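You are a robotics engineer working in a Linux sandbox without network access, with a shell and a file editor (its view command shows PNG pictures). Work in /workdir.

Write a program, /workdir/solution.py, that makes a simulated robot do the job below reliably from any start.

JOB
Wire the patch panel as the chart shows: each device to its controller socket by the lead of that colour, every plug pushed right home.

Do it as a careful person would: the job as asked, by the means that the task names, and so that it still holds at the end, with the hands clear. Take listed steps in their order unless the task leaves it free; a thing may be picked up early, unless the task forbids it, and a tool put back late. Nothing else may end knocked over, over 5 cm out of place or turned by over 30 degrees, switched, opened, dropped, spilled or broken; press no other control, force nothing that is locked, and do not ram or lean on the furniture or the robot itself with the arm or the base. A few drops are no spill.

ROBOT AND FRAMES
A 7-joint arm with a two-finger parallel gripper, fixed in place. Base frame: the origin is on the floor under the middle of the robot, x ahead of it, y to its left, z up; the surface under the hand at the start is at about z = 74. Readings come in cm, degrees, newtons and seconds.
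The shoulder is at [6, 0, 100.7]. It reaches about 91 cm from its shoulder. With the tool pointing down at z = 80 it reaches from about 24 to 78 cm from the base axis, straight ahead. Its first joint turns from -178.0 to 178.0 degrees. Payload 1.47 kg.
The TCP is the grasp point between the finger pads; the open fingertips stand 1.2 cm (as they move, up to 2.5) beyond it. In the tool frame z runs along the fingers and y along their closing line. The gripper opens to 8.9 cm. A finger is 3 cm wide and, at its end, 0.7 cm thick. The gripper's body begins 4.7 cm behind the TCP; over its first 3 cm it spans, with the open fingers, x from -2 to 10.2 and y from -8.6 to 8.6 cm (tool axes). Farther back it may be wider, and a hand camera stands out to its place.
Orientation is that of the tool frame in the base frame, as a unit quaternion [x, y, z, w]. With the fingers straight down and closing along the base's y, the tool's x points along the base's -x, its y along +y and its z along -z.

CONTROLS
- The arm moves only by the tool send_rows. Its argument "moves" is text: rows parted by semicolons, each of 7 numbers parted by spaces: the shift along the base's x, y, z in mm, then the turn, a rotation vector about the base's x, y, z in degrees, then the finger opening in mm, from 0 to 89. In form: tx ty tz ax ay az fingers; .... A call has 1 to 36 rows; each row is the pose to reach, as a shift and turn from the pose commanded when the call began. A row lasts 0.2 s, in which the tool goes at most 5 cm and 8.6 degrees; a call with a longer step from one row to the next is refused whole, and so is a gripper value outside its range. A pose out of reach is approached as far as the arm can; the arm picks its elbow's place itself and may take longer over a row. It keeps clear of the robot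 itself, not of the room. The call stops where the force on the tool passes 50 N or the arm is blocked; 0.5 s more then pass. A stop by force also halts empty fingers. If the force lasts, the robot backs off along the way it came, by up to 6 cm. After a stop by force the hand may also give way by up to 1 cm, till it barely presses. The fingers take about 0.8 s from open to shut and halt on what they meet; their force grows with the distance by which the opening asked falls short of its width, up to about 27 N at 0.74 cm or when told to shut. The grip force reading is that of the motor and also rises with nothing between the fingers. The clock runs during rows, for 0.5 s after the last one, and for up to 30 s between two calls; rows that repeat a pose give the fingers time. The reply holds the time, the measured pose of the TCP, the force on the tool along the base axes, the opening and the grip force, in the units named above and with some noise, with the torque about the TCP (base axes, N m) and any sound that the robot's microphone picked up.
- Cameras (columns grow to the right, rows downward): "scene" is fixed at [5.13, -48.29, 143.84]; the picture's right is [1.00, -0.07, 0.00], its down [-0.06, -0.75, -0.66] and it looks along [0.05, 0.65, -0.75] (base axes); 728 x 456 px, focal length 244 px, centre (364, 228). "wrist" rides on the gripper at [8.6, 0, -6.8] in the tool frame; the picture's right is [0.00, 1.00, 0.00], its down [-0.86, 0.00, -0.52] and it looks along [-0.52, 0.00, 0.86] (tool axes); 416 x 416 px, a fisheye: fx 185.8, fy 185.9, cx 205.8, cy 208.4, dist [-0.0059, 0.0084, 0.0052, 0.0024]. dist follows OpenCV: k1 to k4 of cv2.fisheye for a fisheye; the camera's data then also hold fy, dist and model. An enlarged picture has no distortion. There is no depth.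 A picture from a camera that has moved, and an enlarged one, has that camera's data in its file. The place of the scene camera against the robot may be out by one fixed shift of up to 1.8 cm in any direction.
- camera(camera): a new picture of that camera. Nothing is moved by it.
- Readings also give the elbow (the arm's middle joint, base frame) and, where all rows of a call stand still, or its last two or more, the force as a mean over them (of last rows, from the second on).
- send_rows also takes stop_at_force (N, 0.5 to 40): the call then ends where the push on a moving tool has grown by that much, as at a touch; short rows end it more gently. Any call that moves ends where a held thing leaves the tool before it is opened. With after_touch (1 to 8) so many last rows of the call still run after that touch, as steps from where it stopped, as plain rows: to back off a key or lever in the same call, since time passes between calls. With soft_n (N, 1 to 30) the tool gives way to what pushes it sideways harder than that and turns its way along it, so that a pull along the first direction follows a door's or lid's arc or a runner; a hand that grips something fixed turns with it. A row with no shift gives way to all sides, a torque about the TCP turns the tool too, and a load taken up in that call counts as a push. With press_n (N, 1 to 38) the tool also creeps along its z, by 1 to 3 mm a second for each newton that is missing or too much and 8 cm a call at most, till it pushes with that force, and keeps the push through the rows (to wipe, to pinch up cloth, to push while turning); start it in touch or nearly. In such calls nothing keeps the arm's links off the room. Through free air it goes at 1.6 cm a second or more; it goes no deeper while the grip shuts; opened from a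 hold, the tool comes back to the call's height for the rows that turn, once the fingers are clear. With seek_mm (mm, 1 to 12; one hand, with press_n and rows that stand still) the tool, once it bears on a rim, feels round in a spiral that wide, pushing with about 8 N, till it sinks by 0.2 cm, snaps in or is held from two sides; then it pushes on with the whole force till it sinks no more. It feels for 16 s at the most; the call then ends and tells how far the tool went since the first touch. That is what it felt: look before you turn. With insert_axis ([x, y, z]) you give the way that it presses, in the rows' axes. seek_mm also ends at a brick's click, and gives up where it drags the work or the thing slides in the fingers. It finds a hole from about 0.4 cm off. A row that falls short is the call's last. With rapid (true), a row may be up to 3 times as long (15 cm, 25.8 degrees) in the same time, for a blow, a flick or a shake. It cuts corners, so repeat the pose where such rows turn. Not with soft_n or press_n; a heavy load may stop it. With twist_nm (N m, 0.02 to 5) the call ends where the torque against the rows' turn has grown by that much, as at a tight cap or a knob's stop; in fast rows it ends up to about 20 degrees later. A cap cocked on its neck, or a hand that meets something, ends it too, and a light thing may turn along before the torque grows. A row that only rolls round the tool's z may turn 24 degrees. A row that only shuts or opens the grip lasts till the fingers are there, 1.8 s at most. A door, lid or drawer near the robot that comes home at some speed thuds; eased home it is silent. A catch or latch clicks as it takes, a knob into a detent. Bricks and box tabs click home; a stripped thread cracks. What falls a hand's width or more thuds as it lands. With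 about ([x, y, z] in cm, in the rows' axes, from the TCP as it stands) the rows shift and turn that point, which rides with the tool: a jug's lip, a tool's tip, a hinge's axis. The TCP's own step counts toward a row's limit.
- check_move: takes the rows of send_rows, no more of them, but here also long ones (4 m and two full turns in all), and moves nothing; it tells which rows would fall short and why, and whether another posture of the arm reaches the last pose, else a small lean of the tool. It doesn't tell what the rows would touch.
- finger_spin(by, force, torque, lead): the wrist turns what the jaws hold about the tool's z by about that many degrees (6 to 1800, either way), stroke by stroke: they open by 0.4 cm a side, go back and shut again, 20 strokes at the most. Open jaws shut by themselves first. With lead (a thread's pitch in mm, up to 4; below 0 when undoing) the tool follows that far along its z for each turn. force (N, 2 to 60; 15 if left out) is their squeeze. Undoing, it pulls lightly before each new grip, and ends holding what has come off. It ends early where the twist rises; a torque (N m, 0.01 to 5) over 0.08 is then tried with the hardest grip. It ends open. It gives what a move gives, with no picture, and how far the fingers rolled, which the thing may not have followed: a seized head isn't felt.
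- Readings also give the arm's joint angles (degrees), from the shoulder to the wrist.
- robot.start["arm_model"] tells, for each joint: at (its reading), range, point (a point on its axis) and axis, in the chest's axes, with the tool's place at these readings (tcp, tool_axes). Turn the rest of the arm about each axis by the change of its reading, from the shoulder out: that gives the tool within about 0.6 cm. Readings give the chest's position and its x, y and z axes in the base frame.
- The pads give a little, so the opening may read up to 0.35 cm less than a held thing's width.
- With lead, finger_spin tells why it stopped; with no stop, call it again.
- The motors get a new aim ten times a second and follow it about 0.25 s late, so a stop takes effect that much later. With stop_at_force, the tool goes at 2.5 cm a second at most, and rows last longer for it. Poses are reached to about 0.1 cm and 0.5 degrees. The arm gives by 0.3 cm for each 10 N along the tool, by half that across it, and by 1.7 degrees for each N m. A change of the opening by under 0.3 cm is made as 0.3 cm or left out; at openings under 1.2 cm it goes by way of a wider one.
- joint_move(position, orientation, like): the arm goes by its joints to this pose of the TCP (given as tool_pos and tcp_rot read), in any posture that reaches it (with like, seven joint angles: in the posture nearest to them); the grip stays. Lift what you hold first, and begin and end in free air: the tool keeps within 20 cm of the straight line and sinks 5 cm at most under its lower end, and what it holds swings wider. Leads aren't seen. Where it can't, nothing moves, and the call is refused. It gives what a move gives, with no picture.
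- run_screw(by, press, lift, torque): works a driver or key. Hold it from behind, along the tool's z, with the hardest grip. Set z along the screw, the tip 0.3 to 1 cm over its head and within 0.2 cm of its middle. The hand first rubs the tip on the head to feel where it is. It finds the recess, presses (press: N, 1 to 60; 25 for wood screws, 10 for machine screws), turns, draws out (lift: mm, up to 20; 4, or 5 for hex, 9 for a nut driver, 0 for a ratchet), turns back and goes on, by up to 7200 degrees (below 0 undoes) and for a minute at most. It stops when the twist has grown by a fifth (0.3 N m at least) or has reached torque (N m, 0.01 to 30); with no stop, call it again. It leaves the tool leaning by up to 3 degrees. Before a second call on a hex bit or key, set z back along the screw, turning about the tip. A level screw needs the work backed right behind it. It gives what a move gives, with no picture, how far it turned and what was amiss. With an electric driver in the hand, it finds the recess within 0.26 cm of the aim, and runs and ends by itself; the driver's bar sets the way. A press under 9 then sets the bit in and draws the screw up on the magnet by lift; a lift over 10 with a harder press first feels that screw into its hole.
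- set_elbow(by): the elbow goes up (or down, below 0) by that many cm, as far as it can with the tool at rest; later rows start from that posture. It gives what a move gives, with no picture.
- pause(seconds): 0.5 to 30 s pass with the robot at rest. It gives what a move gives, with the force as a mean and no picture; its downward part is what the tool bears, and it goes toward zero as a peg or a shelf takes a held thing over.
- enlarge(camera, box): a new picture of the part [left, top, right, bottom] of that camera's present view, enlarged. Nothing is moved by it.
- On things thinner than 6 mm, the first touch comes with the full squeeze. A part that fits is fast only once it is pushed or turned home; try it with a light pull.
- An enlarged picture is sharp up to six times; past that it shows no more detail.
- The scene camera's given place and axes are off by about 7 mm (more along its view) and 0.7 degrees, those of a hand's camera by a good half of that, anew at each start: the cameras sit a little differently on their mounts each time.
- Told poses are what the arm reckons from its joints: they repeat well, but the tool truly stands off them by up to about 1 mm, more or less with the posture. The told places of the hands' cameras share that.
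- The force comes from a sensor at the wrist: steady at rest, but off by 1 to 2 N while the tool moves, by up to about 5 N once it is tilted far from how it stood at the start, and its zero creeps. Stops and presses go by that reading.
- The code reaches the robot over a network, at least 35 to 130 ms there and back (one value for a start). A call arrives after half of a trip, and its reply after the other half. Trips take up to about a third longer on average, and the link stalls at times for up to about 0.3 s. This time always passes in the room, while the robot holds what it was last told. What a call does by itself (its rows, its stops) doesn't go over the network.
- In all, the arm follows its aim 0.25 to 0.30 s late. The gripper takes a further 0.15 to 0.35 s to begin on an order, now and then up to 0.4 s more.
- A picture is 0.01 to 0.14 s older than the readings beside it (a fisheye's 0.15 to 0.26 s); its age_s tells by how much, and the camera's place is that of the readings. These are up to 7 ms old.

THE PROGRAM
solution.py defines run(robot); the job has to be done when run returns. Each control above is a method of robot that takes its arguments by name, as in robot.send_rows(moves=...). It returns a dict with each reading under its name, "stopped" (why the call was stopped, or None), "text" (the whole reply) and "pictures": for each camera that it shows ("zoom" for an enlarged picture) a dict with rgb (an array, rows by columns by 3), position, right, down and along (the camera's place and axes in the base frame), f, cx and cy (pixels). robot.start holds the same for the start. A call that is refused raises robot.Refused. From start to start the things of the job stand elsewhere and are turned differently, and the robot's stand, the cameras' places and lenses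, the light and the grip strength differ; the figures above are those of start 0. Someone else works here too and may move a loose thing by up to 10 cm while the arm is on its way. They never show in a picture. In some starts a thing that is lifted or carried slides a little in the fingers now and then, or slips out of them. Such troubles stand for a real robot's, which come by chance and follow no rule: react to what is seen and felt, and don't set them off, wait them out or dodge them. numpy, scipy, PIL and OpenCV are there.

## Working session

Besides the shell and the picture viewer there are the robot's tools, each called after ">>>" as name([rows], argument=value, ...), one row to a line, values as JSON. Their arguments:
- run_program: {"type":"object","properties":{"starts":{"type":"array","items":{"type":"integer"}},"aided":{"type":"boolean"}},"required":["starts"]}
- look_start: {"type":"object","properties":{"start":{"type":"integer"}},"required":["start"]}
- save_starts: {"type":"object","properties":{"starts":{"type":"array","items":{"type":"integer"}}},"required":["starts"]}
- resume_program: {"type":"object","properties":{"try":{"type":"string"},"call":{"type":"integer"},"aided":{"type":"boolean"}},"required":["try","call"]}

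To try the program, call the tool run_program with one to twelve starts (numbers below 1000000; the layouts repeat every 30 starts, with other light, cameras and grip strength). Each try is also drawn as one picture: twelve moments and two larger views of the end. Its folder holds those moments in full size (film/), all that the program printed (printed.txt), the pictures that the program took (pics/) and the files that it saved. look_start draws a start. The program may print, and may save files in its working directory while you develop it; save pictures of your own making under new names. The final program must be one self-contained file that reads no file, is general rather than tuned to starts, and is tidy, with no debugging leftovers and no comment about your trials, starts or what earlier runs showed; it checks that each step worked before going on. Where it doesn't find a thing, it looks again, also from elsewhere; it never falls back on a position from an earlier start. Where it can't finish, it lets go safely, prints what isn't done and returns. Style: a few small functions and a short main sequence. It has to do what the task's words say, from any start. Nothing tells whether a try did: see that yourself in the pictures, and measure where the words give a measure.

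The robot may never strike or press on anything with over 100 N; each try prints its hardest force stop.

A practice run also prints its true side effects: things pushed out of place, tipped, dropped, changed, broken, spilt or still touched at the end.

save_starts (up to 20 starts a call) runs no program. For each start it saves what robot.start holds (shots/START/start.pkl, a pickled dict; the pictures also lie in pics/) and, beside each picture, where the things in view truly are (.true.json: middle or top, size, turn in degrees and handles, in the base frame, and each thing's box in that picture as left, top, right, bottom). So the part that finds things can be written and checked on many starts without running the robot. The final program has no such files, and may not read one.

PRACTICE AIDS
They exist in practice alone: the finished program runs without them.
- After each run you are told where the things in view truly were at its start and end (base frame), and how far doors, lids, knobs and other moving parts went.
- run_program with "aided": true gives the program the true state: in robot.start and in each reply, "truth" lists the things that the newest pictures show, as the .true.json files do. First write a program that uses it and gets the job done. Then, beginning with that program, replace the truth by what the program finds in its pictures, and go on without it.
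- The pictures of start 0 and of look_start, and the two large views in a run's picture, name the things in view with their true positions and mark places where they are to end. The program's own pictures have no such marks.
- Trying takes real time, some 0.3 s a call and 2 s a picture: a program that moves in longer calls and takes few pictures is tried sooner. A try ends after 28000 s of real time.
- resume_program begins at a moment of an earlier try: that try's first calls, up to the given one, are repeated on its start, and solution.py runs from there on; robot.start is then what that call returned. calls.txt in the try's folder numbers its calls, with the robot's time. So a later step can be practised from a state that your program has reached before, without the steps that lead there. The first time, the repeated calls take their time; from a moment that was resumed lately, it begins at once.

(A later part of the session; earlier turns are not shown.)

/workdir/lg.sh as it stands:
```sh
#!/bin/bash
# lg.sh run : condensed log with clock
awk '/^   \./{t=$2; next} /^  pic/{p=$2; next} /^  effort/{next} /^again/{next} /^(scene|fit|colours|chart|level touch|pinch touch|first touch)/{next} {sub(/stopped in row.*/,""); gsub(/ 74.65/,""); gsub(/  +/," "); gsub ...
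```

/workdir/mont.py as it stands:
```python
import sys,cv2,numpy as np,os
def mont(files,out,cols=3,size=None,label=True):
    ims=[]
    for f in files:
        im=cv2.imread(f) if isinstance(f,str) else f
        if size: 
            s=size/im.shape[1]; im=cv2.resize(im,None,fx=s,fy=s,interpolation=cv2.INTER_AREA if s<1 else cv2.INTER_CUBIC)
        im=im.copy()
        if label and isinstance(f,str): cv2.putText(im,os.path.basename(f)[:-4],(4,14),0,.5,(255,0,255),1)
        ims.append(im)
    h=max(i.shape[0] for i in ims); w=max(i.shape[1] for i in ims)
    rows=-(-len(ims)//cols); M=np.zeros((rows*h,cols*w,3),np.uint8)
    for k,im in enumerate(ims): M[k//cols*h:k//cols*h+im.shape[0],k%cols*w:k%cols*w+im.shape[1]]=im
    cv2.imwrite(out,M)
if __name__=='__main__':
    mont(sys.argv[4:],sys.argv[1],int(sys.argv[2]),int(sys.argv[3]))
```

```bash
cd /workdir && cat src/30_panel.py src/40_plugs.py
```

```text
# ---------------------------------------------------------------- the panel

SOCKETS = list(itertools.product(range(2), range(6)))       # (row, place from the left); row 0 is the controller


@dataclass
class Panel:
    origin: np.ndarray      # the middle of the controller row, on the panel's top
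    yaw: float

    def point(self, back, left, up=0.0):
        return self.origin + turn("z", self.yaw) @ [back, left, up]

    def socket(self, row, place):
        return self.point(row * ROW_GAP, (2.5 - place) * PITCH)

    def box(self, low, high):
        return Box(self.origin, turn("z", self.yaw), low, high)

    def boxes(self):
        """The panel's body, the tabs that hold it down, and its devices."""
        return [self.box((PANEL_FRONT, -PANEL_HALF, -PANEL_HEIGHT), (PANEL_BACK, PANEL_HALF, 0)),
                self.box((3.7, -PANEL_HALF - 2.2, -PANEL_HEIGHT), (6.6, PANEL_HALF + 2.2, 0.5 - PANEL_HEIGHT)),
                self.box((10.2, -13.8, 0), (13.8, 13.8, 3.1))]


def spot_panel(view, around):
    """The best match for a row of light rings in front of a row of dark ones, or None."""
    step = 0.2
    points = grid(np.array([*around[:2], TABLE + PANEL_HEIGHT]), 32, step)
    grey = np.nan_to_num(log_grey(view.sample(points)), nan=4.5)
    spots, shade = np.tanh((blurred(grey, 0.5 / step) - blurred(grey, 1 / step)) / 0.15), blurred(grey, 0.6 / step)
    best = (0, None)
    for yaw in range(-45, 46, 1):
        model = Panel(np.zeros(3), yaw)
        score = sum((1 - 2 * row) * shifted(spots, model.socket(row, place) / step) for row, place in SOCKETS)
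        for left in np.arange(-2, 3) * PITCH:
            front, back = (shifted(shade, model.point(x, left) / step) for x in (0, ROW_GAP))
            score += np.clip(back - front, -0.6, 0.6)
        if score.max() > best[0]:
            best = (score.max(), Panel(points[np.unravel_index(score.argmax(), score.shape)], yaw))
    return best[1] if best[0] > 7 else None


def find_ring(view, centre, row, slack):
    """The middle of a socket's ring, within `slack` of `centre`, and the share of its rim that shows."""
    step, radius, sign = 0.03, RING, 1 - 2 * row
    grey = log_grey(view.sample(grid(centre, radius + slack + 0.4, step)))
    if np.isnan(grey).mean() > 0.3:
        return centre, 0.0
    grey = blurred(np.where(np.isnan(grey), np.nanmean(grey), grey), 1.5) * sign
    ways = np.array([along(a)[:2] for a in range(0, 360, 6)])
    middle, edge = (len(grey) - 1) / 2, np.gradient(grey)
    votes = sum(shifted(np.clip(-edge[0] * w[0] - edge[1] * w[1], -0.03, 0.03), w * radius / step) for w in ways)
    votes[np.hypot(*(np.indices(votes.shape) - middle)) > slack / step] = -9
    spot = np.array(np.unravel_index(votes.argmax(), votes.shape), float)
    radii = (radius + np.linspace(-0.2, 0.2, 41)) / step
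    profile = ndimage.map_coordinates(grey, spot[:, None, None] + ways.T[:, :, None] * radii, order=1)
    drop = ndimage.gaussian_filter1d(-np.gradient(profile, axis=1), 2, axis=1)
    rim, strong = spot + ways * radii[drop.argmax(axis=1), None], drop.max(axis=1) > 0.004
    misfit = lambda c: (np.linalg.norm(rim - c[:2], axis=1) - c[2]) * strong
    fit = least_squares(misfit, [*spot, radius / step], loss="cauchy", f_scale=0.7)
    return centre + [*(fit.x[:2] - middle) * step, 0], np.mean(strong & (np.abs(fit.fun) < 2))


def fit_panel(pictures, panel, mount):
    """Fit the panel's place and the hand camera's mount to the rings that several pictures show."""
    for slack in (1.2, 0.3):
        seen = []
        for picture in pictures:
            view = View(picture, mount)
            rings = {s: find_ring(view, panel.socket(*s), s[0], slack) for s in SOCKETS}
            seen.append({s: view.project(point) for s, (point, share) in rings.items() if share > 0.7})

        def misfit(x):
            model = Panel(x[:3], x[3])
            errors = [View(picture, x[4:]).project([model.socket(*s) for s in rings]) - list(rings.values())
                      for picture, rings in zip(pictures, seen) if rings]
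            return np.concatenate([*(e.ravel() for e in errors), x[4:] * 2, [(x[2] - TABLE - PANEL_HEIGHT) * 50]])

        if sum(len(rings) >= 6 for rings in seen) < 3:
            return None
        fit = least_squares(misfit, [*panel.origin, panel.yaw, *mount], loss="soft_l1")
        panel, mount = Panel(fit.x[:3], fit.x[3]), fit.x[4:]
    log('fit',[len(r) for r in seen],np.sqrt(np.mean(fit.fun**2)).round(2),fit.x.round(2))  #DBG
    return panel, mount


# ---------------------------------------------------------------- leads and plugs

HUES = {"red": (1.1, 0.1), "green": (-0.95, -0.5), "blue": (-0.45, 0.9), "yellow": (0.15, -1.2)}
COLOURS = [*HUES, "white", "black"]
WORK_AREA = Box(np.zeros(3), np.eye(3), (24, -66, 0), (100, 66, 200))


def smooth_mean(values, weights, size):
    overall = np.sum(values * weights) / (np.sum(weights) + 1e-6)
    return (blurred(values * weights, size) + 0.02 * overall) / (blurred(weights, size) + 0.02)


def narrow(match, step):
    """Drop what is too broad to be a lead."""
    solid = cv2.morphologyEx(np.uint8(match > 0.3), cv2.MORPH_OPEN, disc(3.4 / step))
    return np.float32(match * (1 - cv2.dilate(solid, disc(2.0 / step))))


@dataclass
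class Plug:
    centre: np.ndarray      # the middle of the barrel
    axis: np.ndarray        # towards the pin
    colour: str
    score: float = 0.0

    @property
    def heading(self):
        return bearing(self.axis)


class Cord(Plug):
    """A straight piece of a lead's cord."""


class Patch:
    """A flat piece of a view, with how much each of its points looks like each lead."""

    def __init__(self, view, points, bench):
        self.origin, self.points = view.origin, points
        self.step = np.linalg.norm(points[0, 1] - points[0, 0])
        rgb = view.sample(points)
        fingers, fixtures = view.hidden(points, view.fingers), view.hidden(points, bench.obstacles)
        self.seen = ~np.isnan(rgb[..., 0]) & ~fingers
        self.bare = self.seen & ~fixtures & WORK_AREA.holds(points, 0)
        rgb = np.nan_to_num(rgb, nan=100.0)
        tint, grey = chroma(rgb) - bench.white, log_grey(rgb)
        wood = bench.wood - bench.white
        plain = self.bare & (np.linalg.norm(tint - wood, axis=-1) < 0.08)
        light = grey - smooth_mean(grey, plain, 1.5 / self.step)
        self.match = {}
        for colour, hue in HUES.items():
            way = np.array(hue) - wood
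            ahead, aside = (tint - wood) @ unit(way), np.abs((tint - wood) @ unit([-way[1], way[0]]))
            self.match[colour] = ramp(ahead, 0.2, 0.5) * ramp(aside / np.maximum(ahead, 0.1), 0.6, 0.4) * self.seen
        dull = ramp(np.linalg.norm(tint, axis=-1), 0.4, 0.25) * self.bare
        neutral, black = dull * ramp(tint @ wood / (wood @ wood), 0.7, 0.3), np.float32(dull * ramp(light, -0.45, -0.85))
        gloss = cv2.morphologyEx(black, cv2.MORPH_CLOSE, disc(0.8 / self.step))
        halo = ndimage.maximum_filter(self.match["blue"], round(0.6 / self.step))
        self.match["black"] = np.maximum(black, gloss * neutral)
        self.match["white"] = neutral * ramp(light, -0.35, -0.1) * (1 - halo) * (1 - gloss)
        self.match["blue"] *= np.where(self.bare, 1, ramp(tint[..., 1], 0.45, 0.6))
        self.match = {colour: narrow(match, self.step) for colour, match in self.match.items()}
        self.leads = np.max(list(self.match.values()), axis=0)
        strange = ~(plain | fingers | fixtures) & (self.leads < 0.3)
        self.strange = cv2.morphologyEx(np.float32(strange), cv2.MORPH_OPEN, disc(1.2 / self.step))

    def others(self, colour):
        return np.max([match for name, match in self.match.items() if name != colour], axis=0)

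    def at(self, image, points):
        """The values of one of the patch's images at points of its plane."""
        base = self.points[0, 0]
        ways = np.column_stack([self.points[1, 0] - base, self.points[0, 1] - base]) / self.step ** 2
        return ndimage.map_coordinates(image, np.moveaxis((points - base) @ ways, -1, 0), np.float32, order=1)

    def mean(self, image, centres, heading, spans, sides):
        """The mean of an image over a pattern of points, set down at each centre with this heading."""
        offsets = np.array([[a, b, 0] for a in spans for b in sides]) @ turn("z", heading).T
        return self.at(image, centres[..., None, :] + offsets).mean(axis=-1)


def plug_score(patch, colour, centres, heading):
    """How well plugs lying at these centres with this heading explain the patch, 1 at best."""
    mean = lambda spans, sides: patch.mean(patch.match[colour], centres, heading, spans, sides)
    barrel = mean(np.linspace(-1.15, 1.15, 6), (-0.42, -0.15, 0.15, 0.42))
    flanks = mean(np.linspace(-1.2, 1.2, 5), (-1.05, 1.05))
    nose, shoulders = mean((1.9, 2.3), (-0.45, 0.45)), mean((-2.0, -2.4), (-0.65, 0.65))
    cord, beyond = mean((-1.8, -2.2, -2.7, -3.1), (0,)), mean((3.0, 3.4), (0,))
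    return 0.8 * barrel + 0.2 * cord - 0.5 * flanks - 0.2 * nose - 0.1 * shoulders - 0.1 * beyond


def spot_plugs(patch, colour):
    """The plugs of one colour that lie on the bare bench, best first."""
    thick = blurred(patch.match[colour] * patch.bare, 0.45 / patch.step)
    peaks = np.argwhere((thick == ndimage.maximum_filter(thick, round(1.2 / patch.step))) & (thick > 0.5))
    found = []
    for peak in sorted(map(tuple, peaks), key=lambda p: -thick[p])[:8]:
        centres = grid(patch.points[peak], 1.2, 0.2).reshape(-1, 3)
        scores = np.array([plug_score(patch, colour, centres, heading) for heading in range(0, 360, 10)])
        heading, spot = np.unravel_index(scores.argmax(), scores.shape)
        found.append(Plug(centres[spot], along(10 * heading), colour, scores.max()))
    plugs = []
    for plug in sorted(found, key=lambda p: -p.score):
        if plug.score > 0.55 and all(apart(plug.centre, other.centre) > 1.25 for other in plugs):
            plugs.append(plug)
    return plugs


def outline(plug, origin, points):
    """How far outside the plug's barrel and sleeve the rays from `origin` through `points` pass."""
    rays = points - origin
    rays = rays / np.linalg.norm(rays, axis=-1, keepdims=True)
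    cos, offset = rays @ plug.axis, origin - plug.centre
    sin = np.sqrt(np.maximum(1 - cos ** 2, 1e-4))
    side = np.abs(np.cross(rays, plug.axis) @ offset) / sin
    lengthwise = (offset @ plug.axis - cos * (rays @ offset)) / sin ** 2

    def cylinder(middle, length, radius):
        bulge = np.sqrt(np.maximum(radius ** 2 - side ** 2, 0)) * np.abs(cos)
        return np.maximum(side - radius, (np.abs(lengthwise - middle) - length / 2) * sin - bulge)

    return np.minimum(cylinder(0, BARREL, RADIUS), cylinder(-(BARREL + SLEEVE) / 2, SLEEVE, 0.3))


def fit_plug(plug, patch):
    """Refine a lying plug's place and heading on a close view."""
    near = (patch.seen if plug.colour in HUES else patch.bare) & (outline(plug, patch.origin, patch.points) < 0.8)
    points, match = patch.points[near], patch.match[plug.colour][near]
    if len(points) < 200:
        raise Stuck(f"the {plug.colour} plug is hidden")
    model = lambda x: Plug(plug.centre + [*x[:2], 0], along(plug.heading + 20 * x[2]), plug.colour)
    misfit = lambda x, blur: ramp(outline(model(x), patch.origin, points), blur, -blur) - match
    x = np.zeros(3)
    for blur in (0.3, 0.08):
        x = least_squares(misfit, x, args=(blur,), loss="soft_l1", f_scale=0.3, max_nfev=25).x
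    fitted = model(x)
    gaps = outline(fitted, patch.origin, points)
    fitted.score = match[gaps < -0.08].sum() / max(np.sum(gaps < -0.08), 1) - match[gaps > 0.15].mean()
    return fitted


def crowding(patch, centres, heading, inner=RADIUS + 0.3, spans=np.linspace(-1.5, 1.5, 9)):
    """The share of the fingers' landing places, on both sides of these centres, that leads cover."""
    sides = np.linspace(inner, inner + 1.1, 5)
    return patch.mean(patch.leads, centres, heading, spans, [*sides, *-sides])


def covered(patch, colour):
    """Whether another lead lies across this one, and so cuts its picture in pieces."""
    own = cv2.morphologyEx(np.uint8(patch.match[colour] > 0.3), cv2.MORPH_CLOSE, disc(0.3 / patch.step))
    pieces, count = ndimage.label(own, np.ones((3, 3)))
    big = [n for n in range(1, count + 1) if np.sum(pieces == n) * patch.step ** 2 > 0.9]
    bridges = cv2.dilate(np.uint8(patch.others(colour) > 0.3), disc(0.5 / patch.step))
    joined, _ = ndimage.label(own | bridges & cv2.dilate(own, disc(1.8 / patch.step)), np.ones((3, 3)))
    return len({joined[pieces == n][0] for n in big}) < len(big)


def spot_cord(patch, colour, around, radius):
    """A straight piece of a lead's cord with room for the fingers on both sides, or None."""
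    line = blurred(patch.match[colour], 0.12 / patch.step) * patch.bare
    centres = patch.points[(line > 0.5) & (np.linalg.norm(patch.points - around, axis=-1) < radius)]
    centres, best = centres[::len(centres) // 600 + 1], None
    for heading in range(0, 180, 10) if len(centres) else ():
        scores = (patch.mean(line, centres, heading, np.linspace(-1.6, 1.6, 7), (0,)) - 4 * crowding(patch, centres, heading, 0.6)
                  - 2 * patch.mean(1.0 - patch.bare, centres, heading, (-2, 0, 2), (-2.5, 2.5)))
        if scores.max() > (best.score if best else 0.4):
            best = Cord(centres[scores.argmax()], along(heading), colour, scores.max())
    return best
```

>>> run_program(starts=[0,1,3,8,6,13], aided=true)

```text
start 0: the program ran to its end; ended at 1551 s after 983 calls; force stops 0; side effects: none; picture: runs/016_start0/film.png
truly, at the start (base frame, cm): patch lead middle [52.1, 28.0, 74.2]; plug middle [42.2, 27.7, 74.6], turned -106.0 degrees; plug middle [41.1, 23.9, 74.6], turned -106.0 degrees; patch lead middle [50.5, 19.7, 74.2]; plug middle [42.6, 17.1, 74.6], turned -102.0 degrees; plug middle [41.7, 13.2, 74.6], turned -102.0 degrees; patch lead middle [66.9, 19.2, 74.2]; plug middle [56.5, 23.1, 74.6], turned -102.0 degrees; plug middle [55.7, 19.2, 74.6], turned -102.0 degrees; patch lead middle [67.8, -25.4, 75.3]; plug middle [61.3, -25.7, 74.6], turned -59.0 degrees; plug middle [62.9, -29.4, 74.6], turned -64.0 degrees; patch lead middle [57.5, -27.6, 74.3]; plug middle [46.6, -31.7, 74.6], turned -59.0 degrees; plug middle [48.6, -35.2, 74.6], turned -59.0 degrees; patch lead middle [48.5, -47.8, 74.2]
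truly, at the end (base frame, cm): patch lead middle [62.0, -12.3, 79.9]; plug middle [58.8, -7.4, 78.5], turned -136.0 degrees; plug middle [51.8, -17.0, 78.5], turned -22.0 degrees; patch lead middle [58.1, 8.8, 79.7]; plug middle [58.8, 7.0, 78.5], turned -128.0 degrees; plug middle [51.8, 2.2, 78.6], turned -24.0 degrees; patch lead middle [60.0, -18.3, 81.3]; plug middle [51.8, -12.2, 78.5], turned 149.0 degrees; plug middle [58.8, -17.0, 78.5], turned -125.0 degrees; patch lead middle [35.2, -1.0, 75.3]; plug middle [29.7, 6.3, 74.7], turned -111.0 degrees; plug middle [33.0, -12.9, 75.0], turned -44.0 degrees; patch lead middle [53.8, -6.7, 81.2]; plug middle [51.8, -7.4, 78.5], turned -144.0 degrees; plug middle [58.8, -12.2, 78.5], turned 111.0 degrees; patch lead middle [56.5, -7.1, 81.2]
wired 10

start 1: the program ran to its end; ended at 1643 s after 1072 calls; force stops 0; side effects: patch yellow lead a on the floor; patch yellow lead b on the floor; picture: runs/016_start1/film.png
truly, at the start (base frame, cm): patch lead middle [71.7, 32.0, 74.2]; plug middle [61.0, 36.8, 74.6], turned -104.0 degrees; plug middle [60.0, 32.9, 74.6], turned -104.0 degrees; patch lead middle [50.8, 16.6, 74.6]; plug middle [41.7, 23.5, 74.6], turned -120.0 degrees; plug middle [39.8, 20.0, 74.6], turned -120.0 degrees; patch lead middle [60.0, 22.2, 74.2]; plug middle [49.3, 17.3, 74.6], turned -55.0 degrees; plug middle [51.6, 14.0, 74.6], turned -55.0 degrees; patch lead middle [56.1, -30.1, 74.2]; plug middle [46.6, -24.1, 74.6], turned -120.0 degrees; plug middle [44.6, -27.6, 74.6], turned -120.0 degrees; patch lead middle [74.8, -37.3, 74.2]; plug middle [63.5, -34.6, 74.6], turned -94.0 degrees; plug middle [63.2, -38.6, 74.6], turned -94.0 degrees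; patch lead middle [60.9, -40.7, 74.2]
truly, at the end (base frame, cm): patch lead middle [56.4, -9.1, 79.5]; plug middle [56.8, -17.0, 78.5], turned -21.0 degrees; plug middle [63.8, -7.4, 78.5], turned -110.0 degrees; patch lead middle [63.3, 7.9, 79.8]; plug middle [63.8, 7.1, 78.5], turned 83.0 degrees; plug middle [56.8, 2.2, 78.5], turned -37.0 degrees; patch lead middle [53.7, -21.6, 78.0]; plug middle [42.5, -29.0, 75.0], turned 160.0 degrees; plug middle [56.8, -12.2, 78.5], turned -17.0 degrees; patch lead middle [23.0, 18.7, 5.6]; patch lead middle [58.8, -5.8, 80.7]; plug middle [56.8, -7.4, 78.6], turned -148.0 degrees; plug middle [63.8, -12.2, 78.5], turned 106.0 degrees; patch lead middle [62.6, -3.4, 81.9]; plug middle [56.8, -2.6, 78.8], turned -173.0 degrees; plug middle [63.8, 2.2, 78.5], turned -152.0 degrees
wired 9

start 3: the program ran to its end; ended at 1286 s after 802 calls; force stops 0; side effects: patch black lead a is still touched; picture: runs/016_start3/film.png
truly, at the start (base frame, cm): patch lead middle [52.1, 40.6, 74.2]; plug middle [41.2, 42.1, 74.6], turned -78.0 degrees; plug middle [40.3, 37.9, 74.6], turned -91.0 degrees; patch lead middle [61.6, 41.3, 74.3]; plug middle [49.7, 39.6, 74.7], turned -75.0 degrees; plug middle [51.8, 35.3, 74.7], turned -70.0 degrees; patch lead middle [46.9, 21.6, 74.2]; plug middle [37.8, 20.6, 74.6], turned -109.0 degrees; plug middle [36.6, 16.8, 74.6], turned -109.0 degrees; patch lead middle [46.0, -12.0, 74.3]; plug middle [36.8, -6.8, 74.6], turned -60.0 degrees; plug middle [38.8, -10.3, 74.6], turned -60.0 degrees; patch lead middle [54.9, -21.1, 74.2]; plug middle [46.1, -13.3, 74.6], turned -122.0 degrees; plug middle [44.0, -16.7, 74.6], turned -122.0 degrees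; patch lead middle [57.7, -33.7, 74.2]
truly, at the end (base frame, cm): patch lead middle [55.8, 3.4, 81.6]; plug middle [58.8, 2.7, 78.8], turned -160.0 degrees; plug middle [51.8, -7.0, 78.5], turned -25.0 degrees; patch lead middle [56.9, 9.7, 82.7]; plug middle [51.8, 12.3, 78.5], turned -12.0 degrees; plug middle [58.8, 17.0, 78.5], turned -115.0 degrees; patch lead middle [46.2, 21.6, 74.2]; plug middle [37.6, 18.7, 74.7], turned -96.0 degrees; plug middle [36.9, 14.9, 74.7], turned -98.0 degrees; patch lead middle [57.6, 8.0, 79.7]; plug middle [51.8, 17.0, 78.5], turned -165.0 degrees; plug middle [58.8, 7.4, 78.5], turned -44.0 degrees; patch lead middle [58.0, 5.6, 80.1]; plug middle [51.8, 2.6, 78.5], turned -110.0 degrees; plug middle [58.8, -2.2, 78.5], turned 62.0 degrees; patch lead middle [45.7, 17.3, 84.2]
Stopped: a move was refused
wired 9

start 8: the program ran to its end; ended at 705 s after 461 calls; force stops 0; side effects: none; picture: runs/016_start8/film.png
truly, at the start (base frame, cm): patch lead middle [52.7, 23.1, 74.2]; plug middle [41.6, 24.3, 74.6], turned -79.0 degrees; plug middle [40.9, 20.2, 74.6], turned -88.0 degrees; patch lead middle [62.4, 22.6, 74.4]; plug middle [51.6, 26.8, 74.7], turned -102.0 degrees; plug middle [51.1, 24.6, 74.6], turned -107.0 degrees; patch lead middle [46.3, 7.0, 74.2]; plug middle [36.1, 4.1, 74.6], turned -83.0 degrees; plug middle [36.6, 0.1, 74.6], turned -83.0 degrees; patch lead middle [50.8, -42.3, 74.2]; plug middle [43.3, -33.3, 74.6], turned -126.0 degrees; plug middle [40.8, -36.5, 74.6], turned -129.0 degrees; patch lead middle [53.4, -41.0, 74.5]; plug middle [41.7, -42.9, 74.7], turned -67.0 degrees; plug middle [43.4, -46.8, 74.7], turned -73.0 degrees; patch lead middle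 [64.9, -47.8, 74.2]
truly, at the end (base frame, cm): patch lead middle [52.7, 23.1, 74.2]; plug middle [41.6, 24.3, 74.6], turned -79.0 degrees; plug middle [40.9, 20.2, 74.6], turned -88.0 degrees; patch lead middle [62.4, 22.6, 74.4]; plug middle [51.6, 26.8, 74.7], turned -102.0 degrees; plug middle [51.1, 24.6, 74.6], turned -107.0 degrees; patch lead middle [38.3, -10.0, 74.9]; plug middle [33.9, 1.9, 74.7], turned -47.0 degrees; plug middle [33.5, -25.2, 75.0], turned -61.0 degrees; patch lead middle [50.8, -42.3, 74.2]; plug middle [43.3, -33.3, 74.6], turned -126.0 degrees; plug middle [40.8, -36.5, 74.6], turned -129.0 degrees; patch lead middle [53.4, -41.0, 74.5]; plug middle [41.7, -42.9, 74.7], turned -67.0 degrees; plug middle [43.4, -46.8, 74.7], turned -73.0 degrees; patch lead middle [64.9, -47.8, 74.2]
wired 0

start 6: the program ran to its end; ended at 42 s after 29 calls; force stops 0; side effects: none; picture: runs/016_start6/film.png
truly, at the start (base frame, cm): patch lead middle [49.1, 40.9, 74.2]; plug middle [40.7, 49.0, 74.6], turned -124.0 degrees; plug middle [38.5, 45.7, 74.6], turned -124.0 degrees; patch lead middle [45.7, 23.8, 76.5]; plug middle [37.7, 31.4, 74.6], turned -125.0 degrees; plug middle [35.4, 28.1, 74.6], turned -125.0 degrees; patch lead middle [65.9, 38.2, 74.2]; plug middle [54.3, 37.1, 74.7], turned -76.0 degrees; plug middle [55.3, 33.3, 74.6], turned -75.0 degrees; patch lead middle [51.9, -13.1, 74.2]; plug middle [40.8, -9.6, 74.6], turned -98.0 degrees; plug middle [40.2, -13.6, 74.6], turned -98.0 degrees; patch lead middle [60.6, -17.7, 74.2]; plug middle [49.0, -19.5, 74.6], turned -71.0 degrees; plug middle [50.4, -23.3, 74.6], turned -70.0 degrees; patch lead middle [54.0, -41.2, 74.2]
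truly, at the end (base frame, cm): patch lead middle [49.1, 40.9, 74.2]; plug middle [40.7, 49.0, 74.6], turned -124.0 degrees; plug middle [38.5, 45.7, 74.6], turned -124.0 degrees; patch lead middle [45.7, 23.8, 76.5]; plug middle [37.7, 31.4, 74.6], turned -125.0 degrees; plug middle [35.4, 28.1, 74.6], turned -125.0 degrees; patch lead middle [65.9, 38.2, 74.2]; plug middle [54.3, 37.1, 74.7], turned -76.0 degrees; plug middle [55.3, 33.3, 74.6], turned -75.0 degrees; patch lead middle [51.9, -13.1, 74.2]; plug middle [40.8, -9.6, 74.6], turned -98.0 degrees; plug middle [40.2, -13.6, 74.6], turned -98.0 degrees; patch lead middle [60.6, -17.7, 74.2]; plug middle [49.0, -19.5, 74.6], turned -71.0 degrees; plug middle [50.4, -23.3, 74.6], turned -70.0 degrees; patch lead middle [54.0, -41.2, 74.2]
Stopped: the chart could not be read
wired 0

start 13: the program ran to its end; ended at 43 s after 29 calls; force stops 0; side effects: none; picture: runs/016_start13/film.png
truly, at the start (base frame, cm): patch lead middle [51.5, 39.4, 74.2]; plug middle [42.2, 46.6, 74.6], turned -119.0 degrees; plug middle [40.4, 43.0, 74.6], turned -119.0 degrees; patch lead middle [62.5, 36.6, 74.5]; plug middle [51.1, 38.9, 74.7], turned -92.0 degrees; plug middle [51.0, 35.2, 74.7], turned -87.0 degrees; patch lead middle [60.6, 32.2, 74.2]; plug middle [48.9, 30.5, 74.6], turned -79.0 degrees; plug middle [50.6, 27.0, 74.6], turned -74.0 degrees; patch lead middle [51.8, -20.3, 74.3]; plug middle [43.9, -11.8, 74.6], turned -127.0 degrees; plug middle [41.4, -14.9, 74.6], turned -125.0 degrees; patch lead middle [53.2, -26.7, 74.3]; plug middle [41.6, -27.9, 74.6], turned -76.0 degrees; plug middle [42.6, -31.7, 74.6], turned -75.0 degrees; patch lead middle [66.3, -34.0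, 74.2]
truly, at the end (base frame, cm): patch lead middle [51.5, 39.4, 74.2]; plug middle [42.2, 46.6, 74.6], turned -119.0 degrees; plug middle [40.4, 43.0, 74.6], turned -119.0 degrees; patch lead middle [62.5, 36.6, 74.5]; plug middle [51.1, 38.9, 74.7], turned -92.0 degrees; plug middle [51.0, 35.2, 74.7], turned -87.0 degrees; patch lead middle [60.6, 32.2, 74.2]; plug middle [48.9, 30.5, 74.6], turned -79.0 degrees; plug middle [50.6, 27.0, 74.6], turned -74.0 degrees; patch lead middle [51.8, -20.3, 74.3]; plug middle [43.9, -11.8, 74.6], turned -127.0 degrees; plug middle [41.4, -14.9, 74.6], turned -125.0 degrees; patch lead middle [53.2, -26.7, 74.3]; plug middle [41.6, -27.9, 74.6], turned -76.0 degrees; plug middle [42.6, -31.7, 74.6], turned -75.0 degrees; patch lead middle [66.3, -34.0, 74.2]
Stopped: the chart could not be read
wired 0
```

```bash
cd /workdir && ./lg.sh 016_start0
```

```text
49 p11 PLUG <green [41.11 23.73] 170 0.98> (0, 5)
49 p11 place [ 33.85 -29.05 ] -112 1.11 20
57 p13 pinch [-16. 0. 0.] [0. 0. 0. 0. 0. 0.]
78 p14 laid -9.68 0.06
78 p14 ready <green [ 33.87 -29.1 ] -122 0.97> 0.0 -121.68
86 p15 ready <green [ 33.92 -29.27 ] -122 0.97> 0.0 -121.7
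92 p16 held 1.27 -0.02 0.04 -1.1 0.9
98 p17 ring (0, 5) [ 0. -0.04 0. ] 1.0
104 p17 SEAT False -0.0 0.18:4 0.17:6
123 p19 SEAT False -0.0 0.16:4 0.15:8
133 p20 SEAT False -0.02 0.17:3 0.18:8
153 p21 SEAT True 0.58 0.52:2 0.59:4 0.87:2 0.92:5 0.99:8 1.02:10 1.11:12 1.16:14 1.56:10* 1.56:13
164 p23 PLUG <green [32.96 2.5 ] 120 1.00> (1, 3)
164 p23 ready <green [32.96 2.5 ] 120 1.00> 0.0 120.0
170 p24 ready <green [32.9 2.51] 119 0.96> 0.0 119.11
176 p25 held 1.27 0.01 0.08 0.09 0.9
194 p26 ring (1, 3) [-0.1 0.03 0. ] 1.0
211 p26 SEAT True 0.62 0.22:2 0.34:3 0.45:5 0.77:4 0.81:6 0.87:8 0.93:11 0.98:13 1.00:15 1.44:11* 1.44:13
234 p30 PLUG <black [ 37.78 -43.61 ] 150 0.99> (0, 2)
234 p30 place [33.87 9.95] 112 1.12 20
243 p32 pinch [-32. 0. 0.] [0. 0. 0. 0. 0. 0.]
263 p33 laid -2.34 0.16
263 p33 ready <black [34.01 9.89] 110 0.96> 0.0 109.66
271 p34 ready <black [33.94 9.95] 110 0.95> 0.0 109.6
277 p35 held 1.27 -0.01 0.04 -2.51 0.92
283 p36 ring (0, 2) [-0.01 -0.02 0. ] 1.0
297 p36 SEAT True 0.62 0.26:3 0.35:4 0.42:6 0.76:5 0.81:8 0.87:10 0.95:13 1.33:8* 1.38:12
309 p38 PLUG <black [ 37.48 -27.87 ] -100 0.98> (1, 1)
309 p38 ready <black [ 37.48 -27.87 ] -100 0.98> 0.0 -100.0
315 p39 ready <black [ 37.57 -27.62 ] -101 0.97> 0.0 -100.85
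320 p40 held 1.27 0.04 -0.09 -0.83 0.88
340 p41 ring (1, 1) [-0.07 -0. 0. ] 1.0
355 p41 SEAT True 0.63 0.34:3 0.49:4 0.58:6 0.84:6 0.92:8 0.96:10 1.03:13 1.11:15 1.47:11*
375 p45 PLUG <white [55.91 19.07] 170 0.99> (0, 4)
375 p45 place [ 33.85 -26.05 ] -112 1.24 20
382 p47 pinch [-11. 0. 0.] [0. 0. 0. 0.01 0. 0.04]
403 p48 laid 0.04 0.39
403 p48 ready <white [ 33.48 -26.16 ] -112 0.93> 0.0 -111.96
411 p49 ready <white [ 33.44 -26.3 ] -112 0.90> 0.0 -112.02
417 p50 held 1.27 -0.04 -0.01 0.12 0.74
423 p51 ring (0, 4) [0.07 0.02 0. ] 1.0
438 p51 SEAT True 0.5 0.52:2 0.63:5 0.90:3 0.97:4 1.02:6 1.10:10 1.15:12 1.19:14 1.52:11*
450 p53 PLUG <white [41.93 7.93] 120 0.95> (1, 5)
450 p53 ready <white [41.93 7.93] 120 0.95> 0.0 None
450 p53 place [33.87 12.95] 115.37 0.55 20
457 p55 pinch [-64. 0. 0.] [0. 0. 0. 0. 0. 0.]
472 p56 laid 18.2 0.26
472 p56 ready <white [34.05 12.77] 134 0.91> 0.0 133.56
481 p57 ready <white [33.99 12.79] 134 0.89> 0.0 133.86
487 p58 held 1.27 0.13 -0.16 20.48 0.65
490 p59 ready <white [33.88 12.7 ] 133 0.89> 0.0 132.87
496 p60 held 1.27 0.15 -0.22 21.74 0.68
498 p61 ready <white [33.77 12.63] 133 0.90> 0.01 132.61
504 p62 held 1.27 0.08 -0.23 21.69 0.68
507 p62 STUCK the white plug could not be taken straight
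520 p64 PLUG <white [33.66 12.77] 130 0.95> (1, 5)
520 p64 ready <white [33.66 12.77] 130 0.95> 0.0 130.0
526 p65 ready <white [33.73 12.56] 133 0.90> 0.0 132.72
532 p66 held 1.27 0.1 -0.14 22.12 0.66
534 p67 ready <white [33.64 12.5 ] 133 0.90> 0.0 132.73
541 p68 held 1.27 0.07 -0.24 22.42 0.67
544 p69 ready <white [33.62 12.38] 133 0.89> 0.0 133.23
550 p70 held 1.27 0.12 -0.17 21.39 0.67
552 p70 STUCK the white plug could not be taken straight
578 p75 PLUG <white [33.46 12.44] 130 0.95> (1, 5)
578 p75 ready <white [33.46 12.44] 130 0.95> 0.0 130.0
584 p76 ready <white [33.53 12.28] 133 0.90> 0.0 133.02
590 p77 held 1.27 0.05 0.28 -15.79 0.61
593 p78 ready <white [33.52 12.24] 133 0.90> 0.01 133.04
599 p79 held 1.27 0.12 -0.2 22.25 0.67
602 p80 ready <white [33.43 12.19] 133 0.89> 0.0 133.26
608 p81 held 1.27 0.1 -0.26 21.16 0.69
611 p81 STUCK the white plug could not be taken straight
647 p86 UNPLUG (0, 4) [ 0.02 -0.03 0.08] 1.27
656 p86 place [ 30.85 -35.05 ] -112.0 2.18 20
672 p86 STUCK the white lead has to be begun again
687 p90 PLUG <white [36.77 -6.24] 90 0.98> (0, 4)
687 p90 place [ 33.85 -23.05 ] -112 0.99 20
694 p92 pinch [-91. 0. 0.] [0. 0. 0. 0. 0. 0.]
715 p93 laid 10.15 0.56
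715 p93 ready <white [ 33.34 -22.83 ] -102 0.91> 0.0 -101.85
724 p94 ready <white [ 33.48 -22.9 ] -102 0.90> 0.0 -101.66
730 p95 held 1.27 0.06 -0.14 3.55 0.74
735 p96 ring (0, 4) [-0.01 -0.02 0. ] 1.0
751 p96 SEAT True 0.56 0.48:2 0.57:4 0.67:6 0.95:4 1.03:7 1.08:10 1.16:13 1.20:15 1.58:9* 1.59:14
763 p98 PLUG <white [39.53 8.72] 140 0.97> (1, 5)
763 p98 ready <white [39.53 8.72] 140 0.97> 0.0 None
763 p98 place [33.87 12.95] 115.37 0.53 20
769 p100 pinch [-40. 0. 0.] [0. 0. 0.02 0. 0.09 0. ]
785 p101 laid 14.45 2.62
785 p101 ready <white [35.04 10.6 ] 130 0.95> 0.0 129.82
793 p102 ready <white [34.93 10.58] 128 0.92> 0.0 121.83
799 p103 held 1.31 0.25 0.22 1.78 0.59
821 p104 ring (1, 5) [ 0.02 -0.03 0. ] 1.0
827 p104 SEAT False -0.0 0.33:3 0.33:7
849 p106 SEAT False 0.0 0.32:3 0.32:7
875 p107 SEAT False 1.7 0.52:3 0.55:6 0.59:10 0.62:11 0.69:14 0.79:15 0.91:17 1.14:16 1.43:15 1.74:14 2.03:12 2.24:12 2
918 p109 SEAT False 0.01 1.18:0 1.38:0 1.58:-0 1.81:-0 1.99:0 2.09:2 2.12:7 2.21:7 2.23:10 2.24:14 2.24:17 2.24:21
941 p111 STUCK the white plug did not go home
941 p111 place [ 33.85 -35.05 ] -118.16 2.01 20
959 p113 PLUG <white [ 35.5 -32.83 ] -90 0.93> (1, 5)
959 p113 ready <white [ 35.5 -32.83 ] -90 0.93> 0.0 -90.0
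964 p114 ready <white [ 35.51 -32.68 ] -84 0.92> 0.0 -90.42
970 p115 held 1.31 0.05 0.01 4.05 0.77
988 p116 ring (1, 5) [ 0.03 -0.03 0. ] 1.0
995 p116 SEAT False 0.0 0.19:3 0.18:6 0.19:8
1026 p118 SEAT True 0.56 0.29:3 0.48:3 0.57:4 0.91:3 0.97:6 1.04:8 1.09:10 1.12:12 1.18:14 1.60:10* 1.60:14
1049 p122 PLUG <red [41.86 13.02] 170 0.99> (0, 1)
1049 p122 place [ 33.86 -11.05 ] -112 0.7 20
1057 p124 pinch [-13. 0. 0.] [0. 0. 0. 0. 0. 0.]
1078 p125 laid -23.49 0.13
1078 p125 ready <red [ 33.73 -11.06 ] -135 0.97> 0.0 -135.49
1086 p126 ready <red [ 33.77 -11.14 ] -136 0.97> 0.0 -135.73
1092 p127 held 1.27 0.03 -0.0 -0.61 0.89
1098 p128 ring (0, 1) [ 0. -0. 0.] 1.0
1112 p128 SEAT True 0.56 0.46:2 0.57:4 0.84:2 0.97:6 1.00:8 1.07:11 1.12:13 1.55:9* 1.56:14
1124 p130 PLUG <red [33.95 21.63] 100 0.97> (1, 0)
1124 p130 ready <red [33.95 21.63] 100 0.97> 0.0 100.0
1130 p131 ready <red [33.88 21.77] 95 0.98> 0.0 94.9
1136 p132 held 1.27 0.02 0.09 -0.81 0.9
1154 p133 ring (1, 0) [-0.05 -0.02 0. ] 1.0
1170 p133 SEAT True 0.59 0.29:2 0.39:4 0.71:2 0.79:5 0.83:7 0.88:10 0.93:12 0.98:13 1.41:9* 1.42:14
1191 p137 PLUG <blue [ 46.81 -31.61 ] -150 1.00> (0, 3)
1191 p137 place [33.87 6.95] 112 0.88 20
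1199 p139 pinch [31. 0. 0.] [0. 0. 0. 0. 0. 0.]
1221 p140 laid -2.96 0.3
1221 p140 ready <blue [33.66 6.73] 109 0.97> 0.0 109.04
1229 p141 ready <blue [33.63 6.76] 109 0.96> 0.0 109.06
1235 p142 held 1.27 0.0 0.05 -1.58 0.9
1241 p143 ring (0, 3) [-0.05 -0. 0. ] 1.0
1255 p143 SEAT True 0.59 0.31:2 0.46:4 0.76:3 0.85:7 0.88:9 0.93:11 1.01:14 1.38:8* 1.43:13
1267 p145 PLUG <blue [ 43.69 -31.34 ] -90 1.00> (1, 4)
1267 p145 ready <blue [ 43.69 -31.34 ] -90 1.00> 0.0 -90.0
1273 p146 ready <blue [ 43.72 -31.47 ] -96 0.97> 0.0 -90.25
1279 p147 held 1.31 0.01 -0.05 -2.93 0.91
1297 p148 ring (1, 4) [-0. -0.03 0. ] 0.75
1313 p148 SEAT True 0.57 0.43:2 0.54:4 0.87:3 0.88:4 1.00:7 1.05:9 1.07:11 1.11:13 1.56:9* 1.56:12
1336 p152 PLUG <yellow [ 60.08 -32.68 ] -100 0.98> (0, 0)
1336 p152 place [33.87 21.95] 112 1.53 20
1344 p154 pinch [86. 0. 0.] [0. 0. 0. 0. 0. 0.]
1366 p155 laid -36.81 0.51
1366 p155 ready <yellow [33.68 21.47] 75 0.95> 0.0 None
1366 p155 place [33.86 -5.05] -112 0.51 20
1374 p157 pinch [-101. 0. 0.] [0. 0.04 0.02 0.02 0.04 0. ]
1396 p158 laid -5.68 0.26
1396 p158 ready <yellow [33.6 -5.03] -118 0.97> 0.0 -117.68
1404 p159 ready <yellow [33.66 -5.16] -117 0.97> 0.0 -117.12
1410 p160 held 1.27 -0.05 -0.07 -0.2 0.91
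1416 p161 ring (0, 0) [-0. -0.01 0. ] 1.0
1428 p161 SEAT False 0.15 0.36:3 0.53:3 0.59:7 0.61:9 0.67:13 0.73:17 0.74:19
1457 p163 SEAT False 0.39 0.58:3 0.61:5 0.63:8 0.69:11 0.73:14 0.83:15 0.89:19 1.00:19 1.01:22
1484 p165 SEAT False 0.04 0.33:3 0.57:2 0.73:6 0.77:8 1.00:6 1.01:11 1.01:15 1.01:19 1.04:22
1496 p167 STUCK the yellow plug did not go home
1496 p167 place [ 33.86 -11.05 ] -112.0 1.76 20
```

```bash
cd /workdir && ./lg.sh 016_start8; grep -E 'chart|fit|colours' runs/016_start6/log.txt runs/016_start13/log.txt; cat src/45_chart.py; cat show.py
```

```text
52 p11 PLUG <white [37.03 0.08] -170 0.97> (0, 4)
52 p11 place [ 33.96 -31.09 ] -112 0.38 20
60 p13 pinch [7. 0. 0.] [0.02 0.01 0.02 0.01 0.02 0. ]
81 p14 laid -0.82 0.11
81 p14 ready <white [ 34.06 -31.06 ] -113 0.94> 0.0 -112.82
90 p15 ready <white [ 34.07 -31.16 ] -113 0.94> 0.0 -112.72
96 p16 held 1.28 0.04 0.11 -0.38 0.82
102 p17 ring (0, 4) [-0.06 -0. 0. ] 1.0
118 p17 SEAT True 0.54 0.49:2 0.58:4 0.89:3 0.94:5 1.00:7 1.07:10 1.10:12 1.54:8* 1.55:10 1.54:14
130 p19 PLUG <white [31.62 1.11] 130 1.00> (1, 5)
130 p19 ready <white [31.62 1.11] 130 1.00> 0.0 130.0
137 p20 ready <white [31.56 1.23] 131 0.93> 0.0 131.05
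143 p21 held 1.28 0.03 -0.28 17.42 0.83
146 p22 ready <white [31.55 1.18] 131 0.93> 0.0 130.83
152 p23 held 1.28 0.09 -0.28 19.71 0.83
155 p24 ready <white [31.54 1.21] 131 0.93> 0.0 131.4
161 p25 held 1.28 0.05 -0.2 19.02 0.83
164 p25 STUCK the white plug could not be taken straight
177 p27 PLUG <white [31.28 1.34] 130 1.00> (1, 5)
177 p27 ready <white [31.28 1.34] 130 1.00> 0.0 130.0
184 p28 ready <white [31.55 1.17] 131 0.93> 0.0 131.3
190 p29 held 1.28 0.1 -0.27 19.04 0.83
192 p30 ready <white [31.53 1.2 ] 131 0.93> 0.0 131.38
199 p31 held 1.28 0.08 -0.2 20.35 0.82
202 p32 ready <white [31.5 1.14] 132 0.93> 0.0 131.63
208 p33 held 1.28 0.1 -0.19 19.09 0.83
211 p33 STUCK the white plug could not be taken straight
238 p38 PLUG <white [31.34 1.23] 130 1.00> (1, 5)
238 p38 ready <white [31.34 1.23] 130 1.00> 0.0 130.0
244 p39 ready <white [31.49 1.08] 132 0.93> 0.0 131.95
251 p40 held 1.28 0.13 -0.24 18.91 0.83
254 p41 ready <white [31.44 1.13] 132 0.92> 0.0 132.35
260 p42 held 1.28 0.04 -0.17 17.6 0.84
263 p43 ready <white [31.39 1.08] 132 0.93> 0.0 132.13
269 p44 held 1.28 0.04 -0.28 18.95 0.83
272 p44 STUCK the white plug could not be taken straight
298 p49 PLUG <white [31.14 1.38] 130 1.00> (1, 5)
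298 p49 ready <white [31.14 1.38] 130 1.00> 0.0 130.0
304 p50 ready <white [31.37 1.03] 132 0.93> 0.0 132.39
310 p51 held 1.28 0.08 -0.25 21.1 0.8
313 p52 ready <white [31.35 1.05] 132 0.93> 0.0 132.07
319 p53 held 1.28 0.08 -0.26 18.27 0.84
322 p54 ready <white [31.35 1.02] 132 0.92> 0.0 132.35
329 p55 held 1.28 0.04 -0.23 18.94 0.82
332 p55 STUCK the white plug could not be taken straight
369 p60 UNPLUG (0, 4) [-0.04 -0.01 0.05] 1.28
379 p60 place [ 33.94 -25.09 ] -112.0 2.49 20
395 p60 STUCK the white lead has to be begun again
412 p64 PLUG <white [34.57 -3.37] 50 0.99> (0, 4)
412 p64 ready <white [34.57 -3.37] 50 0.99> 0.0 62.0
419 p65 ready <white [34.54 -3.23] 54 0.96> 0.0 65.73
425 p66 held 1.32 0.1 -0.21 -5.91 0.81
431 p67 ring (0, 4) [-0.04 0.06 0. ] 1.0
437 p67 SEAT False 0.03 0.06:4 0.07:8
458 p69 SEAT False 0.02 0.10:5 0.10:9
468 p70 SEAT False -0.02 0.15:4 0.19:7
480 p71 SEAT False 0.01 0.19:4 0.20:8
490 p72 SEAT False -0.01 0.29:4 0.33:6
504 p73 SEAT False -0.01 0.38:4 0.40:5 0.50:8
529 p74 SEAT False 1.33 0.61:4 0.63:6 0.79:8 0.87:8 1.03:8 1.26:8 1.39:10 1.51:12 1.70:12 1.79:14 1.97:14 2.16:15 2.17
569 p76 SEAT False 0.0 1.15:-0 1.35:0 1.56:-0 1.74:0 1.96:-0 2.14:0 2.16:5 2.16:9 2.17:14 2.18:19
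592 p78 STUCK the white plug did not go home
592 p78 place [30.91 -4.1 ] 112.0 1.93 20
623 p82 PLUG <white [ 37.11 -14.74 ] 20 1.00> (0, 4)
623 p82 place [ 33.94 -25.09 ] -112 1.99 20
630 p84 pinch [19. 0. 0.] [0. 0. 0. 0. 0. 0.]
652 p85 laid -32.94 0.26
652 p85 ready <white [ 33.76 -24.91 ] -145 0.94> 0.0 -132.94
658 p86 ready <white [ 33.67 -25.23 ] -152 0.94> 0.0 None
658 p86 STUCK the white plug could not be taken straight
runs/016_start6/log.txt:fit [12, 11, 12, 12, 12] 0.27 [51.73  9.96 77.4  -0.1   0.16 -0.11  0.01 -0.35  0.03  0.06]
runs/016_start6/log.txt:colours [-0.02 -0.03] [ 0.05 -0.19]
runs/016_start6/log.txt:  pic 7 chart [63, 45, 347, 328]
runs/016_start6/log.txt:chart at None {}
runs/016_start6/log.txt:  pic 8 chart [63, 45, 346, 327]
runs/016_start6/log.txt:chart at None {}
runs/016_start6/log.txt:  pic 9 chart [64, 45, 347, 328]
runs/016_start6/log.txt:chart at None {}
runs/016_start13/log.txt:fit [12, 12, 12, 12, 12] 0.31 [51.68  4.98 77.42 -0.07 -0.52  0.2   0.33 -0.2  -0.05  0.06]
runs/016_start13/log.txt:colours [ 0.02 -0.1 ] [ 0.08 -0.26]
runs/016_start13/log.txt:  pic 7 chart [63, 45, 346, 328]
runs/016_start13/log.txt:chart at None {}
runs/016_start13/log.txt:  pic 8 chart [62, 45, 345, 328]
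runs/016_start13/log.txt:chart at None {}
runs/016_start13/log.txt:  pic 9 chart [62, 45, 346, 328]
runs/016_start13/log.txt:chart at None {}
# ---------------------------------------------------------------- the chart

CHART_LEAN, CHART_HALF, CHART_HEIGHT = 30.0, 21.0, 30.0
CHART_ROWS = 22.3 - 4.08 * np.arange(6)     # how far up its face the drawn leads are
DRAWN_MIDDLE, DRAWN_LENGTH = 3.5, 22.0


def chart_axes(yaw):
    """Down the chart's face, to its right, and out of it."""
    return turn("z", yaw) @ turn("y", CHART_LEAN) @ np.array([[0, 0, -1.0], [0, -1, 0], [-1, 0, 0]])


def spot_chart(patch):
    """The middle of the chart's foot and its yaw, from the leads drawn on it; None if they do not show."""
    middles, yaws = [], []
    for colour in HUES:
        pieces, count = ndimage.label(patch.match[colour] > 0.4)
        for n, (rows, columns) in enumerate(ndimage.find_objects(pieces), 1):
            height, width = (rows.stop - rows.start) * patch.step, (columns.stop - columns.start) * patch.step
            if 0.7 < width / DRAWN_LENGTH < 1.4 and height < 0.4 * width:
                ends = [patch.points[:, column][pieces[:, column] == n].mean(axis=0)
                        for column in (columns.start + 2, columns.stop - 3)]
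                left, right = ((end - patch.origin) / (patch.origin[2] - end[2]) for end in ends)
                drop = (DRAWN_LENGTH - 5 * patch.step) / np.linalg.norm(left - right)
                middles.append(patch.origin + drop * (left + right) / 2)
                yaws.append(bearing(left - right) - 90)
    if len(yaws) < 3:
        return None
    down, right, _ = chart_axes(np.median(yaws)).T
    feet = [middle + down * (TABLE - middle[2]) / down[2] - right * DRAWN_MIDDLE for middle in middles]
    return np.median(feet, axis=0), np.median(yaws)


def lettering(rgb):
    """Dark print on a light ground as ink from 0 to 1, cut to the print's own box."""
    grey = log_grey(np.nan_to_num(rgb, nan=np.nanmax(rgb)))
    ink = np.float32(ramp(grey, np.percentile(grey, 75), np.percentile(grey, 2)))
    marks, _ = ndimage.label(ink > 0.5)
    rows, columns = np.nonzero(np.isin(marks, marks[len(marks) // 2]) & (marks > 0))
    return ink[rows.min():rows.max() + 1, columns.min():columns.max() + 1]


def likeness(ink, scale, label):
    """The best correlation of a piece of print, at about this scale, with a label on the panel."""
    sized = (cv2.resize(ink, None, fx=scale * k, fy=scale * k, interpolation=cv2.INTER_AREA) for k in (0.96, 1, 1.04))
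    padded = (cv2.copyMakeBorder(image, 3, 3, 3, 3, cv2.BORDER_CONSTANT) for image in sized)
    fitting = [image for image in padded if np.all(np.less_equal(image.shape, label.shape))]
    return max((cv2.matchTemplate(label, image, cv2.TM_CCOEFF_NORMED).max() for image in fitting), default=0)


def read_chart(view, foot, yaw, panel, panel_views, white):
    """Each colour's (controller socket, device socket), by matching the chart's print with the panel's; or None."""
    step, axes, upright = 0.05, chart_axes(yaw), turn("z", panel.yaw + 180)
    piece = lambda up, right, half: view.sample(grid(foot + axes @ [-up, right, 0], half, step, axes))

    def label(back, place, half, sign):
        points = grid(panel.point(back, (2.5 - place) * PITCH), half, step, upright)
        return np.float32(sign * np.ma.median(np.ma.masked_invalid([log_grey(v.sample(points)) for v in panel_views]), 0))

    names = [label(4.9, place, (1.1, 2.7), -1) for place in range(6)]
    letters = [label(-2.75, place, (1.6, 1.8), 1) for place in range(6)]
    by_letter, by_name, by_colour = [], [], []
    for up in CHART_ROWS:
        letter, name = lettering(piece(up + 0.7, 17.6, (2.0, 2.4))), lettering(piece(up + 0.9, -14.3, (1.9, 6.1)))
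        by_letter.append([likeness(letter, 2.15 / step / letter.shape[0], other) for other in letters])
        by_name.append([likeness(name, 4.2 / step / name.shape[1], other) for other in names])
        drawn = np.nanmedian([piece(up, DRAWN_MIDDLE + end, (0.3, 0.6)) for end in (-9.7, 9.7)], axis=(0, 1, 2))
        paper = np.nanpercentile(piece(up, DRAWN_MIDDLE, (2, 12)), 75, axis=(0, 1))
        look = np.r_[chroma(drawn) - white, log_grey(drawn) - log_grey(paper)]
        looks = [*([*hue, look[2]] for hue in HUES.values()), (0, 0, 0), (0, 0, -1.4)]
        by_colour.append(1 - np.linalg.norm(look - looks, axis=1) / 2)
    tables = np.nan_to_num([by_letter, by_name, by_colour])
    choices = [linear_sum_assignment(-table)[1] for table in tables]
    log('chart', choices, [table[range(6), choice].min() for table, choice in zip(tables, choices)], [np.min(np.sort(t, 1)[:, -1] - np.sort(t, 1)[:, -2]) for t in tables])  #DBG
    if any(table[range(6), choice].min() < 0.4 for table, choice in zip(tables, choices)):
        return None
    return {COLOURS[colour]: ((0, int(letter)), (1, int(name))) for letter, name, colour in zip(*choices)}


import sys,glob,pickle,os,re,cv2,numpy as np
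from mont import mont
# show.py run cols size spec...   spec: a-b | n | tag
d=glob.glob('runs/'+sys.argv[1])[0]; F=sorted(glob.glob(d+'/v*_*.pkl')); ims=[]
for s in sys.argv[4:]:
    for f in F:
        n=int(os.path.basename(f)[1:4]); tag=os.path.basename(f)[5:-4]; m=re.fullmatch(r'(\d+)(?:-(\d+))?',s)
        if (m and int(m[1])<=n<=int(m[2] or m[1])) or s==tag:
            im=pickle.load(open(f,'rb'))['pic']['rgb'][...,::-1].copy(); cv2.putText(im,f'{n} {tag}',(4,20),0,.7,(255,0,255),2); ims.append(im)
mont(ims,'v/m.jpg',int(sys.argv[2]),int(sys.argv[3]))
```

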